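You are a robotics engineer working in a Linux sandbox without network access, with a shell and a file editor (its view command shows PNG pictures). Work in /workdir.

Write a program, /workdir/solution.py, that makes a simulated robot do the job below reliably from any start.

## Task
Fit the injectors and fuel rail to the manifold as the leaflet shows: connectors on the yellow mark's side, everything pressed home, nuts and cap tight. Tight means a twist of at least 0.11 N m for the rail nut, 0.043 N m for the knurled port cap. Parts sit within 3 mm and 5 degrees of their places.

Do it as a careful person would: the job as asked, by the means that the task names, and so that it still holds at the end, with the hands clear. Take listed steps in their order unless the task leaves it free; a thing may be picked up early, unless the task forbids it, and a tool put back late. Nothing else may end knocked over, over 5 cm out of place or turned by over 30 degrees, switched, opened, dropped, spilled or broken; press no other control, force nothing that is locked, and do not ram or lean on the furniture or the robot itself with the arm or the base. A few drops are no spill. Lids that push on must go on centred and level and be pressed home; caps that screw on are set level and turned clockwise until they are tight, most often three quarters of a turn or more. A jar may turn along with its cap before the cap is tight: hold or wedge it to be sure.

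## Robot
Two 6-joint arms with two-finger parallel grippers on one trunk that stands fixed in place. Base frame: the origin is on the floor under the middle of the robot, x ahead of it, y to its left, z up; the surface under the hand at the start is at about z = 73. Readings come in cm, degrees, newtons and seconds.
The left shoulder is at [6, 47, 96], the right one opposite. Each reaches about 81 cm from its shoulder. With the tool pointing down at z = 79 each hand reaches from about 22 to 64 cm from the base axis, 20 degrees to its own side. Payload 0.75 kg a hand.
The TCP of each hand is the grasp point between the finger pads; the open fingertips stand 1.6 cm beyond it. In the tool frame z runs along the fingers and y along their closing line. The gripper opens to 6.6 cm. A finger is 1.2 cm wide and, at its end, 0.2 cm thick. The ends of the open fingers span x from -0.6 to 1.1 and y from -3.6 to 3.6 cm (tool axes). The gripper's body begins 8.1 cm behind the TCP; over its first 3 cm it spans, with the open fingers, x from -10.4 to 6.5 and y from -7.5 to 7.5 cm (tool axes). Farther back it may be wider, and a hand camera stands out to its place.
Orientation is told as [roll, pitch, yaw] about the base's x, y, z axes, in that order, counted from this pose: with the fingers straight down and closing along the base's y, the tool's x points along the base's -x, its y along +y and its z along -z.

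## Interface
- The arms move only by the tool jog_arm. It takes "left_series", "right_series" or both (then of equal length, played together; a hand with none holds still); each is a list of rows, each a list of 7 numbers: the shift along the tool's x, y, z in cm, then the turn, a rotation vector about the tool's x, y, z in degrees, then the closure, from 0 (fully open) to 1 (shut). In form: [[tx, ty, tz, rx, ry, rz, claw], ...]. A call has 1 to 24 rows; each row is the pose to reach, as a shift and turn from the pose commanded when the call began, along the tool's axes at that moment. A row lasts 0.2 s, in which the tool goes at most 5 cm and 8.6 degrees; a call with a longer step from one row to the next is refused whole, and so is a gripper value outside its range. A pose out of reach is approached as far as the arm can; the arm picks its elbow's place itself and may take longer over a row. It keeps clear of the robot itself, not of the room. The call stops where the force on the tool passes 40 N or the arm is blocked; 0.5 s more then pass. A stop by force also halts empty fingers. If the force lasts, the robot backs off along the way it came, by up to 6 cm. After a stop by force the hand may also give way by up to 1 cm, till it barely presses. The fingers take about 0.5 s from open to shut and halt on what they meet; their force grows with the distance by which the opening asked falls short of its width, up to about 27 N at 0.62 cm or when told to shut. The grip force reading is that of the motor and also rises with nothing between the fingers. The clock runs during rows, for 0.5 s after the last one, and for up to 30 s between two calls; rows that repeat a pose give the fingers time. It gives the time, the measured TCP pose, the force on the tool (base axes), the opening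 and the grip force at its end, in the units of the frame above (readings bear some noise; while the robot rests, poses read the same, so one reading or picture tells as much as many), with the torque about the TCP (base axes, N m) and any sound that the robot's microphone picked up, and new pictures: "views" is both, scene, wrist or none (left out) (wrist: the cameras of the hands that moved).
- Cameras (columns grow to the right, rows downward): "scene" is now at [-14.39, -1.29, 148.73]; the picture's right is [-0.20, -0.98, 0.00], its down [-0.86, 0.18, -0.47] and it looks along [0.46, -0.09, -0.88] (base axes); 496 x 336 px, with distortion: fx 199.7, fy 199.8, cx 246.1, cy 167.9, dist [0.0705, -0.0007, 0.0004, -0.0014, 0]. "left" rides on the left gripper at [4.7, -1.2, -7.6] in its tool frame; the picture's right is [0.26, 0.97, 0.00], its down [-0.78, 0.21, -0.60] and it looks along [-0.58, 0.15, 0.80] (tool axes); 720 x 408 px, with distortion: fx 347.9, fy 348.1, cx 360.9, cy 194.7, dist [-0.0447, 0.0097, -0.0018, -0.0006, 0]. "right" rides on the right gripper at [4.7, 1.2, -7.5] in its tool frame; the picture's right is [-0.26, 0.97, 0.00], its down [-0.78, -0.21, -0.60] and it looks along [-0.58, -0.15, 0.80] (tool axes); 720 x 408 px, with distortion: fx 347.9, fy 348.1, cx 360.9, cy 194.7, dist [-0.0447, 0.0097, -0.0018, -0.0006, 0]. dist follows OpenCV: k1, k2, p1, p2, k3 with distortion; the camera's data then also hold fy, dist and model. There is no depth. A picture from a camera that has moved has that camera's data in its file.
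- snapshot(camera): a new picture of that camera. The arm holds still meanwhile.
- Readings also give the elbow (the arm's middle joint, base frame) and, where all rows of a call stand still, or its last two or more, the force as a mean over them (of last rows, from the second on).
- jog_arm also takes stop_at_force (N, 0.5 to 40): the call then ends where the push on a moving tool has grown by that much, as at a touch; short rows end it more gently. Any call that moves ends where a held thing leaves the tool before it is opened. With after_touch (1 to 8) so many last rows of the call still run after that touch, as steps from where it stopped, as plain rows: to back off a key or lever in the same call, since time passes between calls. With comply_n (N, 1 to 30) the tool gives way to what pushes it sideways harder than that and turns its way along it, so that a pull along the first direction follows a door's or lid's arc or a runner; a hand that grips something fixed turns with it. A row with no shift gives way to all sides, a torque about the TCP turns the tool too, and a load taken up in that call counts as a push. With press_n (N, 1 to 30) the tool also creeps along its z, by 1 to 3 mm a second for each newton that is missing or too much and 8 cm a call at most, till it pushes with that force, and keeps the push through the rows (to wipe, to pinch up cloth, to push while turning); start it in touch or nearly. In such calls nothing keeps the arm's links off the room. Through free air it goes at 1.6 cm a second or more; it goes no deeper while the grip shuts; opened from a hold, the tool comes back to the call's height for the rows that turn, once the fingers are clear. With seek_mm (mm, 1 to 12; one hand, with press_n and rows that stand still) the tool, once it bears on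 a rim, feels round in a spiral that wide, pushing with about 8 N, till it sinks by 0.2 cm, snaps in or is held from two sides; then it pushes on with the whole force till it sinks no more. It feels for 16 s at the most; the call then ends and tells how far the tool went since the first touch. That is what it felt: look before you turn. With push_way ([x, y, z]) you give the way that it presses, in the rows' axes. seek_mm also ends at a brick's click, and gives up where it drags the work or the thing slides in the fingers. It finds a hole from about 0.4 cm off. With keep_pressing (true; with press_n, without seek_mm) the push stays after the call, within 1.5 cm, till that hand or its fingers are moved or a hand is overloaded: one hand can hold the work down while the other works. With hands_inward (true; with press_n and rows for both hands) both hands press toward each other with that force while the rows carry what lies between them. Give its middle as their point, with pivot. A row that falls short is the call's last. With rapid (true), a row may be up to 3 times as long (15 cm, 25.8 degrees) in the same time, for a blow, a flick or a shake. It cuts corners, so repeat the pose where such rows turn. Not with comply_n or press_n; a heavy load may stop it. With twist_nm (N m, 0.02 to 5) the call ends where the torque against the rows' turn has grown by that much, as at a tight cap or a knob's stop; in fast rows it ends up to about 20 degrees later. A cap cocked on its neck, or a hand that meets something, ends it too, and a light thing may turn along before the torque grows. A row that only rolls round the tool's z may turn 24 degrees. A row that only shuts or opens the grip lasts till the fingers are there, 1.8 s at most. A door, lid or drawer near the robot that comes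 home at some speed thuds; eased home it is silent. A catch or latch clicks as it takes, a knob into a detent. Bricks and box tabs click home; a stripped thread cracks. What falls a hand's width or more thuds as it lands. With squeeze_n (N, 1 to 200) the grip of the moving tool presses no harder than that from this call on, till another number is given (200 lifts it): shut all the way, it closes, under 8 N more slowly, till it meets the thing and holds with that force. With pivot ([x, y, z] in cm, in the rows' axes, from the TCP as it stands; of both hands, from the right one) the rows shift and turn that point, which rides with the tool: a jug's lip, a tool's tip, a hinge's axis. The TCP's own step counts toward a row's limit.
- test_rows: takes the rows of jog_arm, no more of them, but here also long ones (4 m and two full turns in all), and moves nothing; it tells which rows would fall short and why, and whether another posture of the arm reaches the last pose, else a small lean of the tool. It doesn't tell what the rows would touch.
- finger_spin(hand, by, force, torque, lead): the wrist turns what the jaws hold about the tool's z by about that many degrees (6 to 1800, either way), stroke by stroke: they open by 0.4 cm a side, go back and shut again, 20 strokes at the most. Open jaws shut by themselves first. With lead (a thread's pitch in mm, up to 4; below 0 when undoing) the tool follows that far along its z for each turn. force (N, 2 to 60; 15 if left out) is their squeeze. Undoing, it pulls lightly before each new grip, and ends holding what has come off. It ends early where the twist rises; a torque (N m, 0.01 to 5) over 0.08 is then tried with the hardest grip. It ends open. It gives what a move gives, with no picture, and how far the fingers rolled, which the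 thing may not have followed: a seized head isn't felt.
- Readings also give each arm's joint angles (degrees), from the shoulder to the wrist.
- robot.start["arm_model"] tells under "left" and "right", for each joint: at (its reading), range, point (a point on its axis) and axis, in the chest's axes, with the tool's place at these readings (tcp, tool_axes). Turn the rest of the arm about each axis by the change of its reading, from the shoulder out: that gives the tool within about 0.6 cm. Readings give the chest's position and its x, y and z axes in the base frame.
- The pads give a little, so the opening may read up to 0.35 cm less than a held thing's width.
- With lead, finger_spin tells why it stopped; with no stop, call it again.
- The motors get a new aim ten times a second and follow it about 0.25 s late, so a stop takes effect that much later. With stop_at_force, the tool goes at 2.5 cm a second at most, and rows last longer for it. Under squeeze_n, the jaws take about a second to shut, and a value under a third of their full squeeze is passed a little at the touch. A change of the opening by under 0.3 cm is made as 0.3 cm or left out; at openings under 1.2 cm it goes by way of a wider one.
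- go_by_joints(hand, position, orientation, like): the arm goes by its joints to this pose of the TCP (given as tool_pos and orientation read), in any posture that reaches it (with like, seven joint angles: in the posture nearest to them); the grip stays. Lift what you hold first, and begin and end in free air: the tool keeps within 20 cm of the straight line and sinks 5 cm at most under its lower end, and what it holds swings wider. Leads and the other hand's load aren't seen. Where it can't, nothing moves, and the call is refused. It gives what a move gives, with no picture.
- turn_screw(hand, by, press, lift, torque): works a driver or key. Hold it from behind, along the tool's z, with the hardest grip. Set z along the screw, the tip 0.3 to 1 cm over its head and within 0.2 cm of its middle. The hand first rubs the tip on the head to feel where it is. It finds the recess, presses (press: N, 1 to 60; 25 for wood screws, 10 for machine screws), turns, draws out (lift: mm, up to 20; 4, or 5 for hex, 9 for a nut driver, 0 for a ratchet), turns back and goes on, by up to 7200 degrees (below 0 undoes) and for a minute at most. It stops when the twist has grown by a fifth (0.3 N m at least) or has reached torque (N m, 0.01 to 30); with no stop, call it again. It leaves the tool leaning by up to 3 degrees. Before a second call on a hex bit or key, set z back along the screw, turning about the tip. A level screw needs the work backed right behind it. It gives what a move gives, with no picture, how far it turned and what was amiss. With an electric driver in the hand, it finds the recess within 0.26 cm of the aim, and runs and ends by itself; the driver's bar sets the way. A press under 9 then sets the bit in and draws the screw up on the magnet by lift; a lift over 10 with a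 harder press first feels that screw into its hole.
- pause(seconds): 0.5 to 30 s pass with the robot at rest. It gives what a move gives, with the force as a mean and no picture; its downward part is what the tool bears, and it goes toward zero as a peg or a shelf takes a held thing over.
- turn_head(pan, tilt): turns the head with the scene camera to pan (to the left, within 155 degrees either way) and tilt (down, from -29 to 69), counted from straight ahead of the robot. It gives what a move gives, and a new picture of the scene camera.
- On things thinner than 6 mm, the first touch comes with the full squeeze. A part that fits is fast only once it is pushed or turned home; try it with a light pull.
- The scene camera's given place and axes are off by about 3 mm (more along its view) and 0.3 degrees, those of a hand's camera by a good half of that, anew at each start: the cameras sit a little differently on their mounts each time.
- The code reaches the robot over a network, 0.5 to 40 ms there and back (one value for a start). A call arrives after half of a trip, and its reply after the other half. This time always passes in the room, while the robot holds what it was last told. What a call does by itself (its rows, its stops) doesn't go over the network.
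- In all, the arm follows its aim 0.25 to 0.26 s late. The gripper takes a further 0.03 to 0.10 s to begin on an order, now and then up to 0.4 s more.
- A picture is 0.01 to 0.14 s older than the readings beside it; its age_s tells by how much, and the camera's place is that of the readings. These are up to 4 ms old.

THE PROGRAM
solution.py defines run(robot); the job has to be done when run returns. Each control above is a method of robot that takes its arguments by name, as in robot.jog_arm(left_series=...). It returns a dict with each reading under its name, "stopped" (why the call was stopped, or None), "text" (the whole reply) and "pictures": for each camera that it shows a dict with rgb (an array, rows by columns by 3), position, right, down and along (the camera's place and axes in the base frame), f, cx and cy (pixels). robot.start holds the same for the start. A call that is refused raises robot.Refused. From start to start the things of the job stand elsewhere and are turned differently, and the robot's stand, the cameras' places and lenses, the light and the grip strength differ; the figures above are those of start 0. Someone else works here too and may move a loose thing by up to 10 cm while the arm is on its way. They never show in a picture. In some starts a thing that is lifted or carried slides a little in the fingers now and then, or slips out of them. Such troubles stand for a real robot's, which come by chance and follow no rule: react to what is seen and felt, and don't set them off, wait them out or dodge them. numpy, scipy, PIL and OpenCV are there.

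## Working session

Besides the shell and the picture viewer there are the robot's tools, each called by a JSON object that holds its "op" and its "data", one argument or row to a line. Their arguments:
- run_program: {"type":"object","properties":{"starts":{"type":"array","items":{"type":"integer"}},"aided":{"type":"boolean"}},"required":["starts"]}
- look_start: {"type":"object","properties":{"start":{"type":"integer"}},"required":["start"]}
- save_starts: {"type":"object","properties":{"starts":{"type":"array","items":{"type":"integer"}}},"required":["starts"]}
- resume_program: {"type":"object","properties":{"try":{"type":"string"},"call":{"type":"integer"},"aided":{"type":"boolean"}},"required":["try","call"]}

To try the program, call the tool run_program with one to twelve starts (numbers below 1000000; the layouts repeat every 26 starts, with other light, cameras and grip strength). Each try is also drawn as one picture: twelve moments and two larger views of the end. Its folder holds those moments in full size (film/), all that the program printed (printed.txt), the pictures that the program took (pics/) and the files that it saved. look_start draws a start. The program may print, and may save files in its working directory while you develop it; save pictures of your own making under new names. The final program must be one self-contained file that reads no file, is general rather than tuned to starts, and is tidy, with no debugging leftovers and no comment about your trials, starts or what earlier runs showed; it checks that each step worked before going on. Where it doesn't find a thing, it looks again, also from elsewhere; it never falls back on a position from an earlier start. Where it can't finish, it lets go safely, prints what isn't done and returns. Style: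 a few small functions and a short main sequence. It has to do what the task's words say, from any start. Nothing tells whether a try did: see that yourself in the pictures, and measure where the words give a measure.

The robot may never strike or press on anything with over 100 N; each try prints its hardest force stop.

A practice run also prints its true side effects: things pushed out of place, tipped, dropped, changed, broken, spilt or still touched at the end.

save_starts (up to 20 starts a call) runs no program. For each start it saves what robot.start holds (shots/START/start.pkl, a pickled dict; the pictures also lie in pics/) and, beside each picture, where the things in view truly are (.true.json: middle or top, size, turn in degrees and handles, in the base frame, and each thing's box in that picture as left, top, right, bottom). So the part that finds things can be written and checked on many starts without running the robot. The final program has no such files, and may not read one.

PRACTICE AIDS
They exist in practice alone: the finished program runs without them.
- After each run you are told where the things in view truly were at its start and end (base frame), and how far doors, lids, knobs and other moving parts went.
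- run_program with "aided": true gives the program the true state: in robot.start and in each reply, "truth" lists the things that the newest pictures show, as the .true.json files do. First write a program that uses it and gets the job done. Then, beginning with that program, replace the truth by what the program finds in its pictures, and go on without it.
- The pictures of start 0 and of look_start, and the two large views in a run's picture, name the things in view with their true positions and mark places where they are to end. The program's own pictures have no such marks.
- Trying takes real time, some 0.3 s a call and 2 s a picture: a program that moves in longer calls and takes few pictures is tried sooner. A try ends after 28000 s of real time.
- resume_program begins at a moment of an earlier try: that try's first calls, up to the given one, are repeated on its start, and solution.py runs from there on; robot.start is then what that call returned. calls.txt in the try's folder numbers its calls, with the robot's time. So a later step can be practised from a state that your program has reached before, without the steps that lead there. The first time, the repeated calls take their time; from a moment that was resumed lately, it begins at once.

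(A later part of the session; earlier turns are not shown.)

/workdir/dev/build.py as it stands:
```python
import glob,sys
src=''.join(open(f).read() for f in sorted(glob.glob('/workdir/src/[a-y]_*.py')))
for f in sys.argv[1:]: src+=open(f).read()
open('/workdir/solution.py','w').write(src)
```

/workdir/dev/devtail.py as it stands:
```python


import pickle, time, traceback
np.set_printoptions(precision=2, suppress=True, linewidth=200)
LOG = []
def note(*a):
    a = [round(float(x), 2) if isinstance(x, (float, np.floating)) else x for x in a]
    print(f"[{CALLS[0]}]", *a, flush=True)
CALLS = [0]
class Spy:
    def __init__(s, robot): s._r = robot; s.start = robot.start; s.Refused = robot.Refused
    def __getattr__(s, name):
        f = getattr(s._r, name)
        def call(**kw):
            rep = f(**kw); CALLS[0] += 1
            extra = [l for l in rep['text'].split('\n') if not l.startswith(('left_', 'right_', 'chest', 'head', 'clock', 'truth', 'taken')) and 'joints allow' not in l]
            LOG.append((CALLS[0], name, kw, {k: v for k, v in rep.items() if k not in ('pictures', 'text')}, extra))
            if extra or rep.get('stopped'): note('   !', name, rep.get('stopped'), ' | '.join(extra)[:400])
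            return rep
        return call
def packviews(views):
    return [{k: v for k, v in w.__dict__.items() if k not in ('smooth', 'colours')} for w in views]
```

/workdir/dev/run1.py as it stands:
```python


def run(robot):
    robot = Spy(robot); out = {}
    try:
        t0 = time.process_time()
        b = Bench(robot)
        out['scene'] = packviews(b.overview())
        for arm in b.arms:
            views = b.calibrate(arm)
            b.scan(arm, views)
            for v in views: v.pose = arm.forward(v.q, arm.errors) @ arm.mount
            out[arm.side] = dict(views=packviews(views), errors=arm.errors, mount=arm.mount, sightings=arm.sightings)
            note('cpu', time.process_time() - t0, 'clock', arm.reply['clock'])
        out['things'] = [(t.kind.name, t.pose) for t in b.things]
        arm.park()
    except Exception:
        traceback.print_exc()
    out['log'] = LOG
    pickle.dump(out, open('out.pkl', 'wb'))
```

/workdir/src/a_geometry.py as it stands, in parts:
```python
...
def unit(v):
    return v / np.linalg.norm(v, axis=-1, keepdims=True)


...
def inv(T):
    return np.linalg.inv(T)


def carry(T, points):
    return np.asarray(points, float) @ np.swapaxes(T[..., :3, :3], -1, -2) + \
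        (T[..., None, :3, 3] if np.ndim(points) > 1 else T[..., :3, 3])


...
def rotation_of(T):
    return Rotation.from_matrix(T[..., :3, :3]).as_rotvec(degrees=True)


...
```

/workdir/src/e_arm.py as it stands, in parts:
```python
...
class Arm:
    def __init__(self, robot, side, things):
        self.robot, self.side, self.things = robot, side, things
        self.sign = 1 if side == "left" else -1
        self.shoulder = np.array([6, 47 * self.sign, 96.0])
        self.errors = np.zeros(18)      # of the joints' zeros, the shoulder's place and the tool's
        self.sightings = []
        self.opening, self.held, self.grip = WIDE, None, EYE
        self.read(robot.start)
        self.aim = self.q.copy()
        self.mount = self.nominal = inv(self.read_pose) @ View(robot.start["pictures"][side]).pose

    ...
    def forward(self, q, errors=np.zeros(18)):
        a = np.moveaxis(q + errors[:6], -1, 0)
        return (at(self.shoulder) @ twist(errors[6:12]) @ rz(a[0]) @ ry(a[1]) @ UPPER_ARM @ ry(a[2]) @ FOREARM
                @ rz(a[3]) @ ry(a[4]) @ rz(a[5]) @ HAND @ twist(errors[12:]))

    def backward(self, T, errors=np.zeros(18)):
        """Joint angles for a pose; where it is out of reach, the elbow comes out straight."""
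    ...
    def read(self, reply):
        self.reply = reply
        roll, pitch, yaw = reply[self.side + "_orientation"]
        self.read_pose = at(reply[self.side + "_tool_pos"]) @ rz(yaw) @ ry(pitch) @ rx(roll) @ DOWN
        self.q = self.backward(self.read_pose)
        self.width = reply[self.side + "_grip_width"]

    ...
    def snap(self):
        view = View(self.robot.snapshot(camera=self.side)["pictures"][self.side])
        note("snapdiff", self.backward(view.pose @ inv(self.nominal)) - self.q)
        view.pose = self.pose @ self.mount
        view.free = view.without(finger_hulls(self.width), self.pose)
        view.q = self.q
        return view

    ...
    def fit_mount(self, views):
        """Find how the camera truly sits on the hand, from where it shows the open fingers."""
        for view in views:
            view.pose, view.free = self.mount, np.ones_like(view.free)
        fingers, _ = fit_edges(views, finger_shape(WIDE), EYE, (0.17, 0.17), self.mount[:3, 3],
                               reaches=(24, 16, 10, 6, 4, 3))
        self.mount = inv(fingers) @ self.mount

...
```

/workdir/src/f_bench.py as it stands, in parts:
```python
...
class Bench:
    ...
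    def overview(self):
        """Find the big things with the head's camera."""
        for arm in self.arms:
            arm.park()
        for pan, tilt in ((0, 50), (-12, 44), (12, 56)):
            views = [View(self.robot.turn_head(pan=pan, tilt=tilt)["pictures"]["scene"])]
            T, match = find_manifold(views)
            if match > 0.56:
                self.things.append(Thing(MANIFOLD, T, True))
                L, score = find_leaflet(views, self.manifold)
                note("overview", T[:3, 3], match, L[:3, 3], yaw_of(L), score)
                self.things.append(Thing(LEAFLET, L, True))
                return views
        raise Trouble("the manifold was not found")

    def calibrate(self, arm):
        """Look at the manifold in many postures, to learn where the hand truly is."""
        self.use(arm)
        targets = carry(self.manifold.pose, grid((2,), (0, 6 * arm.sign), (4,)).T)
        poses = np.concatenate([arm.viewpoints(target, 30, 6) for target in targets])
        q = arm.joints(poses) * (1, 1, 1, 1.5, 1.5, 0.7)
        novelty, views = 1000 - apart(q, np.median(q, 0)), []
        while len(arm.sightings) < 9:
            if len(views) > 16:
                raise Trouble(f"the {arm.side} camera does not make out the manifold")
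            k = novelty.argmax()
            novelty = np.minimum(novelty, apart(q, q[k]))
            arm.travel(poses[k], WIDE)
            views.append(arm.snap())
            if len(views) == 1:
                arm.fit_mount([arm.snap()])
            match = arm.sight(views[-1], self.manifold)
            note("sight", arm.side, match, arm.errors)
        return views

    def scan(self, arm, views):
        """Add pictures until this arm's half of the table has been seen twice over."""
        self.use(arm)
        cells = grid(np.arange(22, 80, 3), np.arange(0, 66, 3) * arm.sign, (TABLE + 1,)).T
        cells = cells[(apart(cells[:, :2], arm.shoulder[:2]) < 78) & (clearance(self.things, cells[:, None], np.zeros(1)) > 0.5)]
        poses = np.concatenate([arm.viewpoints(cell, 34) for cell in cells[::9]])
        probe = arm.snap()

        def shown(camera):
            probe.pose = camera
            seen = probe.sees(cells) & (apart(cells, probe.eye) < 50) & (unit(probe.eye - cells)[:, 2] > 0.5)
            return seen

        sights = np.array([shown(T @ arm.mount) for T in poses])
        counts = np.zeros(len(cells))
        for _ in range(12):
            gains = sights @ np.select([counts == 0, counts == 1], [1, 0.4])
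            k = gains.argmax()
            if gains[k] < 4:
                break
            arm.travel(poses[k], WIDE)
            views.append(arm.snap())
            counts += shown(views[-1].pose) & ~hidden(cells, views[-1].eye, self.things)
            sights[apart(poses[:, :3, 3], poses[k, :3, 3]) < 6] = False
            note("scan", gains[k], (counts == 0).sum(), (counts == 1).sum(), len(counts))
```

{"op": "run_program", "data": {
  "starts": [0]
}}

```text
start 0: the program ran to its end; ended at 257 s after 115 calls; force stops 0; side effects: none; picture: runs/008_start0/film.png
truly, at the start (base frame, cm): orange injector seal middle [60.0, 28.0, 73.5], turned 131.0 degrees; orange injector seal middle [43.3, 33.1, 73.5], turned -151.0 degrees; orange injector seal middle [33.9, 38.0, 73.5], turned 87.0 degrees; orange injector seal middle [36.5, 25.8, 73.5], turned 62.0 degrees; rail spacer middle [39.1, 0.3, 74.2], turned 111.0 degrees; rail spacer middle [54.2, -47.1, 74.2], turned -170.0 degrees; red fuel rail middle [31.6, -6.9, 75.3], turned -91.0 degrees; tested injector middle [55.3, 13.2, 74.1], turned 17.0 degrees; tested injector middle [33.8, 16.5, 73.9], turned 26.0 degrees; tested injector middle [67.5, 31.4, 73.9], turned 122.0 degrees; tested injector middle [62.7, 41.2, 73.9], turned -62.0 degrees; rail nut middle [60.4, -26.1, 73.5], turned -149.0 degrees; rail nut middle [49.3, -28.5, 73.5], turned 35.0 degrees; pressure regulator middle [48.0, 16.7, 75.0], turned 168.0 degrees; knurled port cap middle [39.8, -15.3, 73.8], turned 169.0 degrees; drilled board middle [53.0, 27.5, 74.2], turned -90.0 degrees
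truly, at the end (base frame, cm): orange injector seal middle [43.3, 33.1, 73.5], turned -151.0 degrees; orange injector seal middle [36.5, 25.8, 73.5], turned 62.0 degrees; rail spacer middle [39.1, 0.3, 74.2], turned 111.0 degrees; rail spacer middle [54.2, -47.1, 74.2], turned -170.0 degrees; red fuel rail middle [31.6, -6.9, 75.3], turned -91.0 degrees; tested injector middle [55.3, 13.2, 74.1], turned 17.0 degrees; tested injector middle [33.8, 16.5, 73.9], turned 26.0 degrees; tested injector middle [67.5, 31.4, 73.9], turned 122.0 degrees; tested injector middle [62.7, 41.2, 73.9], turned -62.0 degrees; pressure regulator middle [48.0, 16.7, 75.0], turned 168.0 degrees
 ]
[66] snapdiff [-0.03 -0.04  0.04 -0.06  0.07  0.12]
[66] sight right 0.65 [-0.25  0.17 -0.32  2.53 -0.23  1.37  0.11 -0.08 -0.06  0.38 -0.38  0.    0.01 -0.02  0.   -0.08 -0.01 -0.01]
[70] snapdiff [-0.04 -0.12  0.15 -0.17 -0.2   0.12]
[70] sight right 0.71 [-0.52  0.03 -0.14  2.61 -0.1   0.99  0.16 -0.03 -0.12  0.34 -0.15  0.02  0.   -0.04  0.   -0.11  0.04 -0.  ]
[74] snapdiff [ 0.01 -0.15  0.25  0.07 -0.16  0.08]
[74] sight right 0.67 [-0.5   0.03 -0.16  2.63 -0.04  1.05  0.09  0.04 -0.11  0.43 -0.1   0.03  0.01 -0.05  0.   -0.1   0.05 -0.08]
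[77] snapdiff [ 0.02 -0.07  0.11 -0.05 -0.06  0.04]
[77] sight right 0.65 [-0.48  0.13 -0.15  2.63 -0.04  1.01  0.26  0.18 -0.11  0.54 -0.14  0.09  0.01 -0.1   0.   -0.07  0.04 -0.12]
[79] snapdiff [ 0.   -0.07  0.13  0.12 -0.06 -0.06]
[79] sight right 0.7 [-0.43  0.22 -0.17  2.63 -0.09  1.06  0.25  0.12 -0.1   0.55 -0.2   0.15  0.01 -0.11  0.   -0.07  0.05 -0.09]
[82] snapdiff [-0.01  0.09 -0.1  -0.09  0.04  0.17]
[82] sight right 0.67 [-0.53  0.1  -0.2   2.64 -0.04  0.92  0.22  0.14 -0.12  0.46 -0.12  0.05  0.   -0.1   0.   -0.07  0.03 -0.09]
[84] snapdiff [-0.03 -0.   -0.06  0.01  0.04 -0.1 ]
[84] sight right 0.72 [-0.52  0.12 -0.2   2.64 -0.04  0.91  0.22  0.11 -0.12  0.46 -0.13  0.03  0.   -0.1   0.   -0.07  0.03 -0.09]
[87] snapdiff [ 0.02  0.01  0.01  0.01 -0.02  0.04]
[87] sight right 0.7 [-0.53  0.13 -0.21  2.65 -0.04  0.89  0.23  0.12 -0.12  0.44 -0.12  0.06 -0.   -0.11  0.   -0.07  0.03 -0.08]
[88] snapdiff [ 0.02  0.01  0.01  0.01 -0.02  0.03]
[90] snapdiff [ 0.02 -0.02  0.05  0.02 -0.08  0.1 ]
[90] scan 181.0 207 173 380
[92] snapdiff [ 0.01 -0.08  0.07 -0.07 -0.02 -0.01]
[92] scan 129.2 109 192 380
[94] snapdiff [ 0.03  0.06 -0.03 -0.09 -0.08  0.04]
[94] scan 76.2 70 169 380
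[97] snapdiff [-0.06 -0.08  0.2   0.17 -0.18 -0.1 ]
[97] scan 62.2 52 109 380
[100] snapdiff [ 0.03  0.03  0.04 -0.05 -0.05  0.14]
[100] scan 43.8 29 79 380
[102] snapdiff [ 0.03  0.03 -0.01 -0.12 -0.16  0.18]
[102] scan 34.0 18 77 380
[104] snapdiff [ 0.04  0.08 -0.13 -0.02  0.08  0.06]
[104] scan 24.2 17 60 380
[106] snapdiff [-0.01  0.02 -0.02 -0.   -0.03 -0.02]
[106] scan 21.8 17 48 380
[108] snapdiff [ 0.03  0.01 -0.02 -0.    0.03  0.03]
[108] scan 19.8 17 31 380
[110] snapdiff [ 0.03 -0.01  0.04 -0.01 -0.06  0.08]
[110] scan 17.0 17 31 380
[112] snapdiff [ 0.02 -0.01 -0.03 -0.03 -0.08  0.07]
[112] scan 17.0 17 31 380
[114] snapdiff [ 0.    0.1  -0.17 -0.05  0.02  0.05]
[114] scan 17.0 17 31 380
[114] cpu 9.37 clock 252.9
```

```bash
cd /workdir && sed -n 60,92p runs/008_start0/calls.txt | cut -c1-150; grep -v snapdiff runs/008_start0/printed.txt | head -30 | cut -c1-200; cat runs/008_start0/pics/077_right.json
```

```text
60 139.1 s jog_arm
61 142.8 s jog_arm
62 142.9 s snapshot
63 142.9 s snapshot
64 147.7 s jog_arm
65 151.7 s jog_arm
66 151.7 s snapshot
67 157.7 s jog_arm
68 162.6 s jog_arm
69 167.6 s jog_arm
70 167.6 s snapshot
71 172.5 s jog_arm
72 176.7 s jog_arm
73 180.9 s jog_arm
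74 181.0 s snapshot
75 186.7 s jog_arm
76 191.4 s jog_arm
77 191.4 s snapshot
78 193.1 s jog_arm
79 193.1 s snapshot
80 197.3 s jog_arm
81 201.4 s jog_arm
82 201.4 s snapshot
83 204.3 s jog_arm
84 204.3 s snapshot
85 207.9 s jog_arm
86 211.6 s jog_arm
87 211.6 s snapshot
88 211.8 s snapshot
89 215.2 s jog_arm
90 215.2 s snapshot
91 218.2 s jog_arm
92 218.2 s snapshot
[3] overview [46.85 -4.77 73.02] 0.7 [67.2  -3.43 73.  ] -9.76 0.54
[6] sight left 0.68 [ 0.04 -0.   -0.01 -0.01 -0.41  1.12 -0.01  0.01  0.01  0.26  0.26 -0.08  0.   -0.    0.    0.    0.    0.  ]
[9] sight left 0.65 [-0.12  0.2  -0.02  0.07 -0.42  0.83  0.05  0.04 -0.03  0.32  0.38  0.27  0.01 -0.02  0.   -0.05  0.01 -0.01]
[13] sight left 0.7 [ 0.02  0.2   0.04 -0.06 -0.38  1.08  0.07  0.02  0.    0.26  0.28  0.29  0.01 -0.05  0.   -0.1   0.01 -0.02]
[15] sight left 0.67 [ 0.37  0.26 -0.05 -0.03 -0.25  1.54 -0.06  0.13  0.09  0.02 -0.07  0.14  0.   -0.06  0.   -0.06  0.07 -0.17]
[18] sight left 0.68 [ 0.44  0.28 -0.08 -0.03 -0.24  1.63 -0.03  0.14  0.1  -0.05 -0.12  0.18  0.01 -0.07  0.   -0.05  0.08 -0.18]
[21] sight left 0.72 [ 0.42  0.32 -0.07 -0.04 -0.3   1.62 -0.05  0.11  0.1  -0.06 -0.07  0.23  0.01 -0.07  0.   -0.04  0.09 -0.13]
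[24] sight left 0.69 [ 0.39  0.25 -0.06 -0.03 -0.26  1.57 -0.03  0.13  0.09 -0.02 -0.07  0.19  0.01 -0.07  0.   -0.05  0.08 -0.14]
[26] sight left 0.72 [ 0.36  0.24 -0.08 -0.01 -0.25  1.51 -0.01  0.09  0.09 -0.02 -0.03  0.16  0.   -0.07  0.   -0.05  0.08 -0.12]
[28] sight left 0.69 [ 0.31  0.2  -0.05 -0.01 -0.27  1.44 -0.    0.09  0.07  0.03  0.02  0.15  0.   -0.09  0.   -0.05  0.07 -0.11]
[31] scan 194.0 198 195 393
[33] scan 130.4 108 191 393
[35] scan 75.0 72 135 393
[37] scan 64.6 32 117 393
[39] scan 33.2 18 85 393
[42] scan 24.0 13 55 393
[44] scan 16.2 9 41 393
[47] scan 12.8 9 23 393
[50] scan 8.6 8 20 393
[53] scan 7.4 7 15 393
[56] scan 6.6 7 11 393
[59] scan 5.6 5 4 393
[59] cpu 5.04 clock 134.5
[63] sight right 0.69 [-0.21 -0.03 -0.03  2.28 -0.83  1.39  0.04  0.03 -0.05  0.33 -0.39 -0.08 -0.   -0.    0.    0.   -0.    0.  ]
[66] sight right 0.65 [-0.25  0.17 -0.32  2.53 -0.23  1.37  0.11 -0.08 -0.06  0.38 -0.38  0.    0.01 -0.02  0.   -0.08 -0.01 -0.01]
[70] sight right 0.71 [-0.52  0.03 -0.14  2.61 -0.1   0.99  0.16 -0.03 -0.12  0.34 -0.15  0.02  0.   -0.04  0.   -0.11  0.04 -0.  ]
[74] sight right 0.67 [-0.5   0.03 -0.16  2.63 -0.04  1.05  0.09  0.04 -0.11  0.43 -0.1   0.03  0.01 -0.05  0.   -0.1   0.05 -0.08]
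[77] sight right 0.65 [-0.48  0.13 -0.15  2.63 -0.04  1.01  0.26  0.18 -0.11  0.54 -0.14  0.09  0.01 -0.1   0.   -0.07  0.04 -0.12]
[79] sight right 0.7 [-0.43  0.22 -0.17  2.63 -0.09  1.06  0.25  0.12 -0.1   0.55 -0.2   0.15  0.01 -0.11  0.   -0.07  0.05 -0.09]
[82] sight right 0.67 [-0.53  0.1  -0.2   2.64 -0.04  0.92  0.22  0.14 -0.12  0.46 -0.12  0.05  0.   -0.1   0.   -0.07  0.03 -0.09]cat: runs/008_start0/pics/077_right.json: No such file or directory
```

View /workdir/runs/008_start0/film.png

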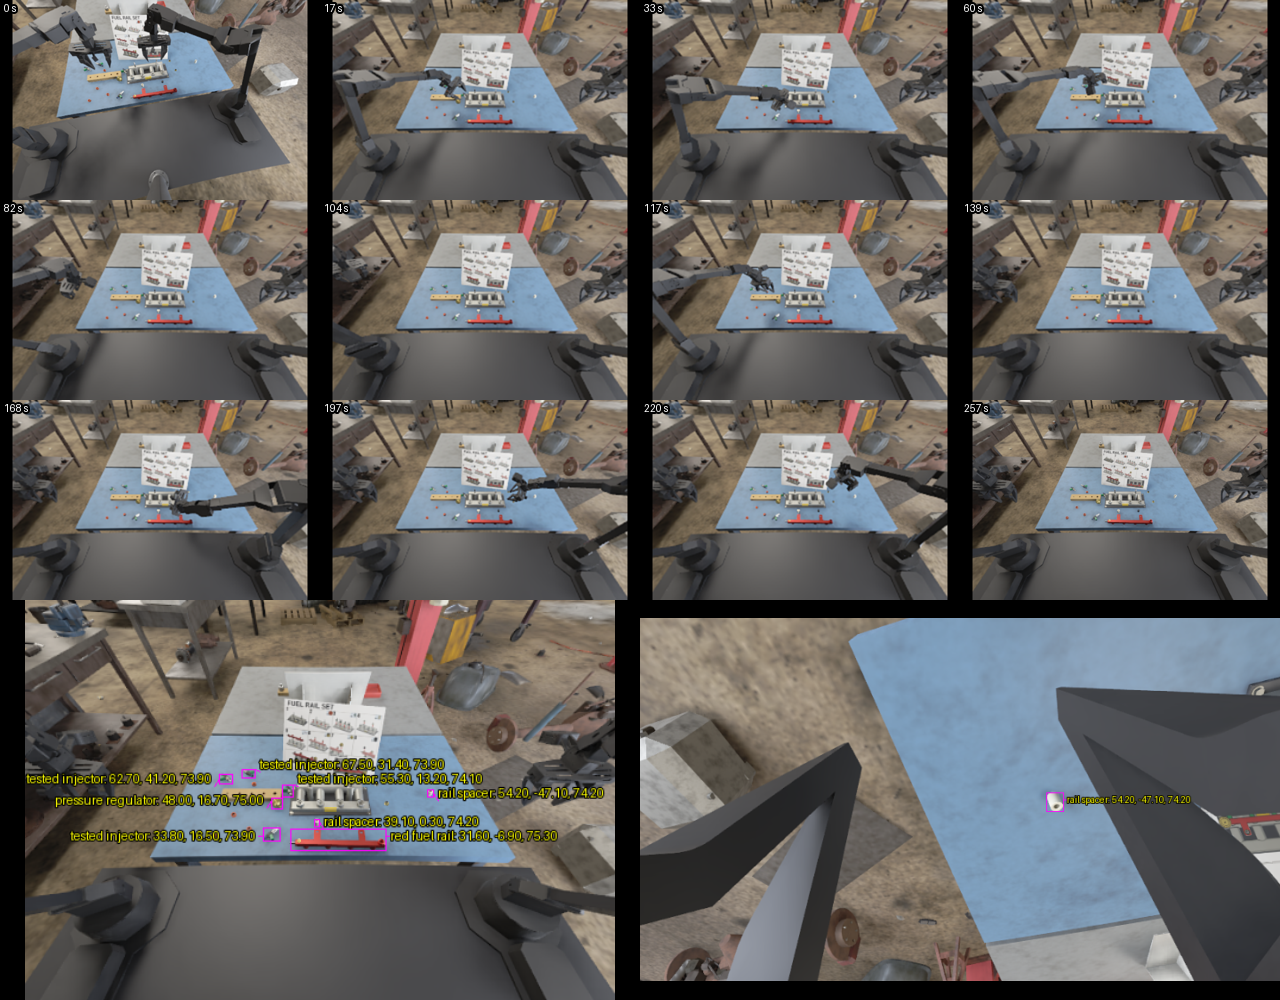

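```bash
cd /workdir && ls runs/008_start0/pics | head -20 | tr '\n' ' '; f=$(ls runs/008_start0/pics/*left.json | sed -n 3p); cat $f; python3 - <<'E'
exec(open('/workdir/dev/lib.py').read())
o=pickle.load(open('runs/008_start0/out.pkl','rb'))
print(o['log'][3][3]); print(o['log'][4][1:])
E
```

```text
000_left.json 000_left.png 000_right.json 000_right.png 000_scene.json 000_scene.png 004_scene.json 004_scene.png 006_left.json 006_left.png 007_left.json 007_left.png 011_left.json 011_left.png 017_left.json 017_left.png 020_left.json 020_left.png 024_left.json 024_left.png {"position": [33.03, 13.33, 99.46], "right": [0.5389, 0.839, -0.075], "down": [0.5318, -0.2698, 0.8028], "along": [0.6533, -0.4725, -0.5915], "f": 347.9, "cx": 360.9, "cy": 194.7, "fy": 348.1, "dist": [-0.0447, 0.0097, -0.0018, -0.0006, 0], "model": "radial", "age_s": 0.028}{'stopped': None, 'clock': 12.4, 'left_tool_pos': [38.59, 9.23, 93.69], 'left_orientation': [0.1, -17.4, -47.0], 'left_contact_force': [-6.9, 7.8, 1.4], 'left_wrist_torque': [0.15, 0.21, 0.05], 'left_grip_width': 6.6, 'left_grip_force': 0.1, 'left_joint angles': [49.6, 19.2, 0.0, 89.5, -1.1, 54.0, 3.1], 'left_elbow': [16.0, 35.2, 122.39], 'right_tool_pos': [26.67, -55.01, 102.55], 'right_orientation': [1.1, -0.2, -0.1], 'right_contact_force': [8.5, -2.3, 4.6], 'right_wrist_torque': [0.04, 0.37, -0.03], 'right_grip_width': 6.6, 'right_grip_force': 0.1, 'right_joint angles': [-22.1, -25.6, 0.0, 121.5, 1.0, 84.4, -22.2], 'right_elbow': [-0.99, -44.1, 125.61], "left joints allow a turn about the tool's z of": [170.0, -170.0], 'chest position': [0.0, 0.01, 96.0], 'chest axes': [[1.0, 0.0, 0.0], [0.0, 1.0, 0.0], [0.0, 0.0, 1.0]], 'head pan, tilt': [0.1, 50.1]}
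('snapshot', {'camera': 'left'}, {'stopped': None, 'taken': ''}, [])
```

```bash
cd /workdir && python3 - <<'E'
exec(open('/workdir/dev/lib.py').read())
import re
o=pickle.load(open('runs/008_start0/out.pkl','rb'))
log={l[0]:l for l in o['log']}
A=Arm.__new__(Arm)
for l in open('runs/008_start0/printed.txt'):
    m=re.match(r'\[(\d+)\] snapdiff \[(.*)\]',l)
    if not m: continue
    k=int(m[1]);d=np.array(m[2].split(),float);side=log[k][2]['camera']
    while log[k][1]!='jog_arm':k-=1
    A.side=side;A.shoulder=np.array([6,47*(1 if side=='left' else -1),96.]);A.read(log[k][3])
    D=inv(A.forward(A.q))@A.forward(A.q+d)
    ja=np.array(log[k][3][side+'_joint angles'])
    if k<45:print(k,side,D[:3,3],rotation_of(D), A.q, ja)
E
```

```text
4 left [-0.04 -0.05 -0.  ] [-0.07 -0.12  0.01] [-49.56  19.22  89.46   1.07  53.94  -3.07] [49.6 19.2  0.  89.5 -1.1 54.   3.1]
4 left [-0.04 -0.04  0.  ] [-0.07 -0.13 -0.01] [-49.56  19.22  89.46   1.07  53.94  -3.07] [49.6 19.2  0.  89.5 -1.1 54.   3.1]
8 left [-0.07  0.    0.03] [ 0.01  0.03 -0.02] [ -19.95   25.81  101.5   -73.31   41.98 -135.97] [ 20.   25.8   0.  101.5  73.3  41.9 135.9]
12 left [-0.02 -0.   -0.  ] [ 0.06 -0.07  0.1 ] [-70.72  23.73  99.88  70.17  40.82 140.22] [  70.7   23.7    0.    99.9  -70.2   40.8 -140.2]
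14 left [ 0.   -0.01  0.02] [-0.07  0.05 -0.01] [-30.46  55.21  32.41 -25.01  83.73 113.05] [  30.5   55.1    0.    32.6   24.9   83.6 -113.1]
17 left [-0.06 -0.01 -0.04] [-0.03 -0.12 -0.  ] [ -71.81   31.84   81.35   43.51   51.96 -145.49] [ 71.8  31.8   0.   81.3 -43.5  52.  145.4]
20 left [-0.05  0.02  0.03] [ 0.    0.05 -0.01] [-38.83  18.13  93.38  -9.14  34.26 148.04] [  38.9   18.1    0.    93.4    9.    34.2 -147.9]
23 left [-0.06 -0.02  0.04] [ 0.05 -0.11 -0.09] [-34.97  11.78 120.05 -87.37  29.79   4.41] [ 35.   11.8   0.  120.   87.4  29.8  -4.4]
25 left [-0.02  0.05  0.03] [-0.16  0.   -0.08] [-49.3   48.11  31.32  -0.1  100.56  -3.42] [ 49.3  48.2   0.   31.1   0.1 100.7   3.4]
27 left [ 0.02 -0.01  0.04] [-0.08 -0.06  0.08] [-63.68  14.54 113.29  54.6   37.11 -20.1 ] [ 63.7  14.5   0.  113.4 -54.7  37.1  20.1]
27 left [ 0.05 -0.01  0.03] [-0.1  -0.13  0.24] [-63.68  14.54 113.29  54.6   37.11 -20.1 ] [ 63.7  14.5   0.  113.4 -54.7  37.1  20.1]
30 left [-0.03 -0.02  0.  ] [ 0.04  0.   -0.03] [-19.55  19.8   79.48  -1.31 100.78  -3.76] [ 19.5  19.9   0.   79.4   1.3 100.9   3.7]
32 left [-0.05  0.01  0.02] [-0.03 -0.08  0.08] [-11.64 -10.12 117.2   19.21  77.86  70.22] [ 11.7 -10.1   0.  117.2 -19.2  77.8 -70.2]
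34 left [-0.09  0.04 -0.02] [ 0.02 -0.03 -0.04] [-21.21  27.99  69.21  19.28  88.03  29.8 ] [ 21.2  28.1   0.   69.  -19.3  88.2 -29.9]
36 left [-0.02  0.    0.05] [ 0.01  0.03 -0.06] [-56.38  -4.5  111.29  -0.91  92.82  -5.96] [ 56.4  -4.4   0.  111.3   0.9  92.9   5.9]
38 left [-0.01 -0.04  0.01] [ 0.09 -0.04  0.01] [  1.51  42.69  44.15 -19.37 115.32 -46.6 ] [ -1.5  42.7   0.   44.2  19.5 115.3  46.6]
41 left [-0.02  0.    0.02] [-0.03 -0.03  0.02] [-24.75   9.2  100.81  -4.37  52.39 103.07] [  24.7    9.2    0.   100.8    4.4   52.4 -103.2]
43 left [-0.02 -0.03  0.04] [0.07 0.03 0.02] [-23.76  37.12  59.61  32.42  58.55 146.56] [  23.8   37.1    0.    59.6  -32.5   58.4 -146.6]
```

```bash
cd /workdir && python3 - <<'E'
exec(open('/workdir/dev/lib.py').read())
import re
o=pickle.load(open('runs/008_start0/out.pkl','rb'))
log={l[0]:l for l in o['log']}
A=Arm.__new__(Arm);M={}
for l in open('runs/008_start0/printed.txt'):
    m=re.match(r'\[(\d+)\] snapdiff \[(.*)\]',l)
    if not m: continue
    k=int(m[1]);d=np.array(m[2].split(),float);side=log[k][2]['camera']
    while log[k][1]!='jog_arm':k-=1
    A.side=side;A.shoulder=np.array([6,47*(1 if side=='left' else -1),96.]);A.read(log[k][3])
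    M.setdefault(tuple(A.q.round(3)),d)
for side in('left','right'):
  A.shoulder=np.array([6,47*(1 if side=='left' else -1),96.])
  q,points,rays=map(np.array,zip(*o[side]['sightings']));mount=o[side]['mount']
  doubt = np.repeat((1, 4, 0.5, 1.5, 0.1, 0.15), 3)
  for w in (0,0.5,1):
    qq=q+w*np.array([M[tuple(x.round(3))] for x in q])
    def misfit(errors):
        seen = unit(carry(inv(A.forward(qq, errors) @ mount), points))
        return np.r_[(seen - rays).ravel() / 0.005, errors / doubt]
    r=least_squares(misfit,np.zeros(18),loss='soft_l1')
    print(side,w,np.sqrt((r.fun[:-18].reshape(len(q),-1)**2).mean(1)*1.5)*0.005*348,r.cost.round(1))
E
```

```text
left 0 [0.5  0.31 0.2  0.23 0.29 0.22 0.3  0.3  0.27] 6.2
left 0.5 [0.25 0.32 0.21 0.14 0.23 0.3  0.26 0.16 0.21] 4.0
left 1 [0.25 0.33 0.23 0.1  0.24 0.4  0.26 0.32 0.29] 5.2
right 0 [0.3  0.44 0.17 0.24 0.39 0.18 0.46 0.21 0.14] 6.6
right 0.5 [0.29 0.41 0.2  0.2  0.4  0.3  0.45 0.22 0.14] 6.7
right 1 [0.3  0.41 0.23 0.31 0.42 0.43 0.45 0.39 0.2 ] 8.6
```

```bash
cd /workdir && python3 - <<'E'
p='src/e_arm.py';s=open(p).read()
s=s.replace('''        note("snapdiff", self.backward(view.pose @ inv(self.nominal)) - self.q)\n''','')
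s=s.replace("self.mount = self.nominal = inv","self.mount = inv")
open(p,'w').write(s)
p='src/f_bench.py';s=open(p).read()
s=s.replace('note("sight", arm.side, match, arm.errors)','LOGGED.append(round(float(match), 2))')
s=s.replace('        return views\n\n    def scan','        note(arm.side, LOGGED, arm.errors[:12]); LOGGED.clear()\n        return views\n\n    def scan')
s=s.replace('            note("scan", gains[k], (counts == 0).sum(), (counts == 1).sum(), len(counts))\n','')
s=s.replace("np.arange(22, 80, 3), np.arange(0, 66, 3)","np.arange(23, 78, 3), np.arange(0, 62, 3)")
s=s.replace("if gains[k] < 4:","if gains[k] < 8:")
open(p,'w').write(s)
open('dev/devtail.py','a').write('LOGGED = []\n')
E
python3 dev/build.py dev/devtail.py dev/run1.py
```

```text
(no output)
```

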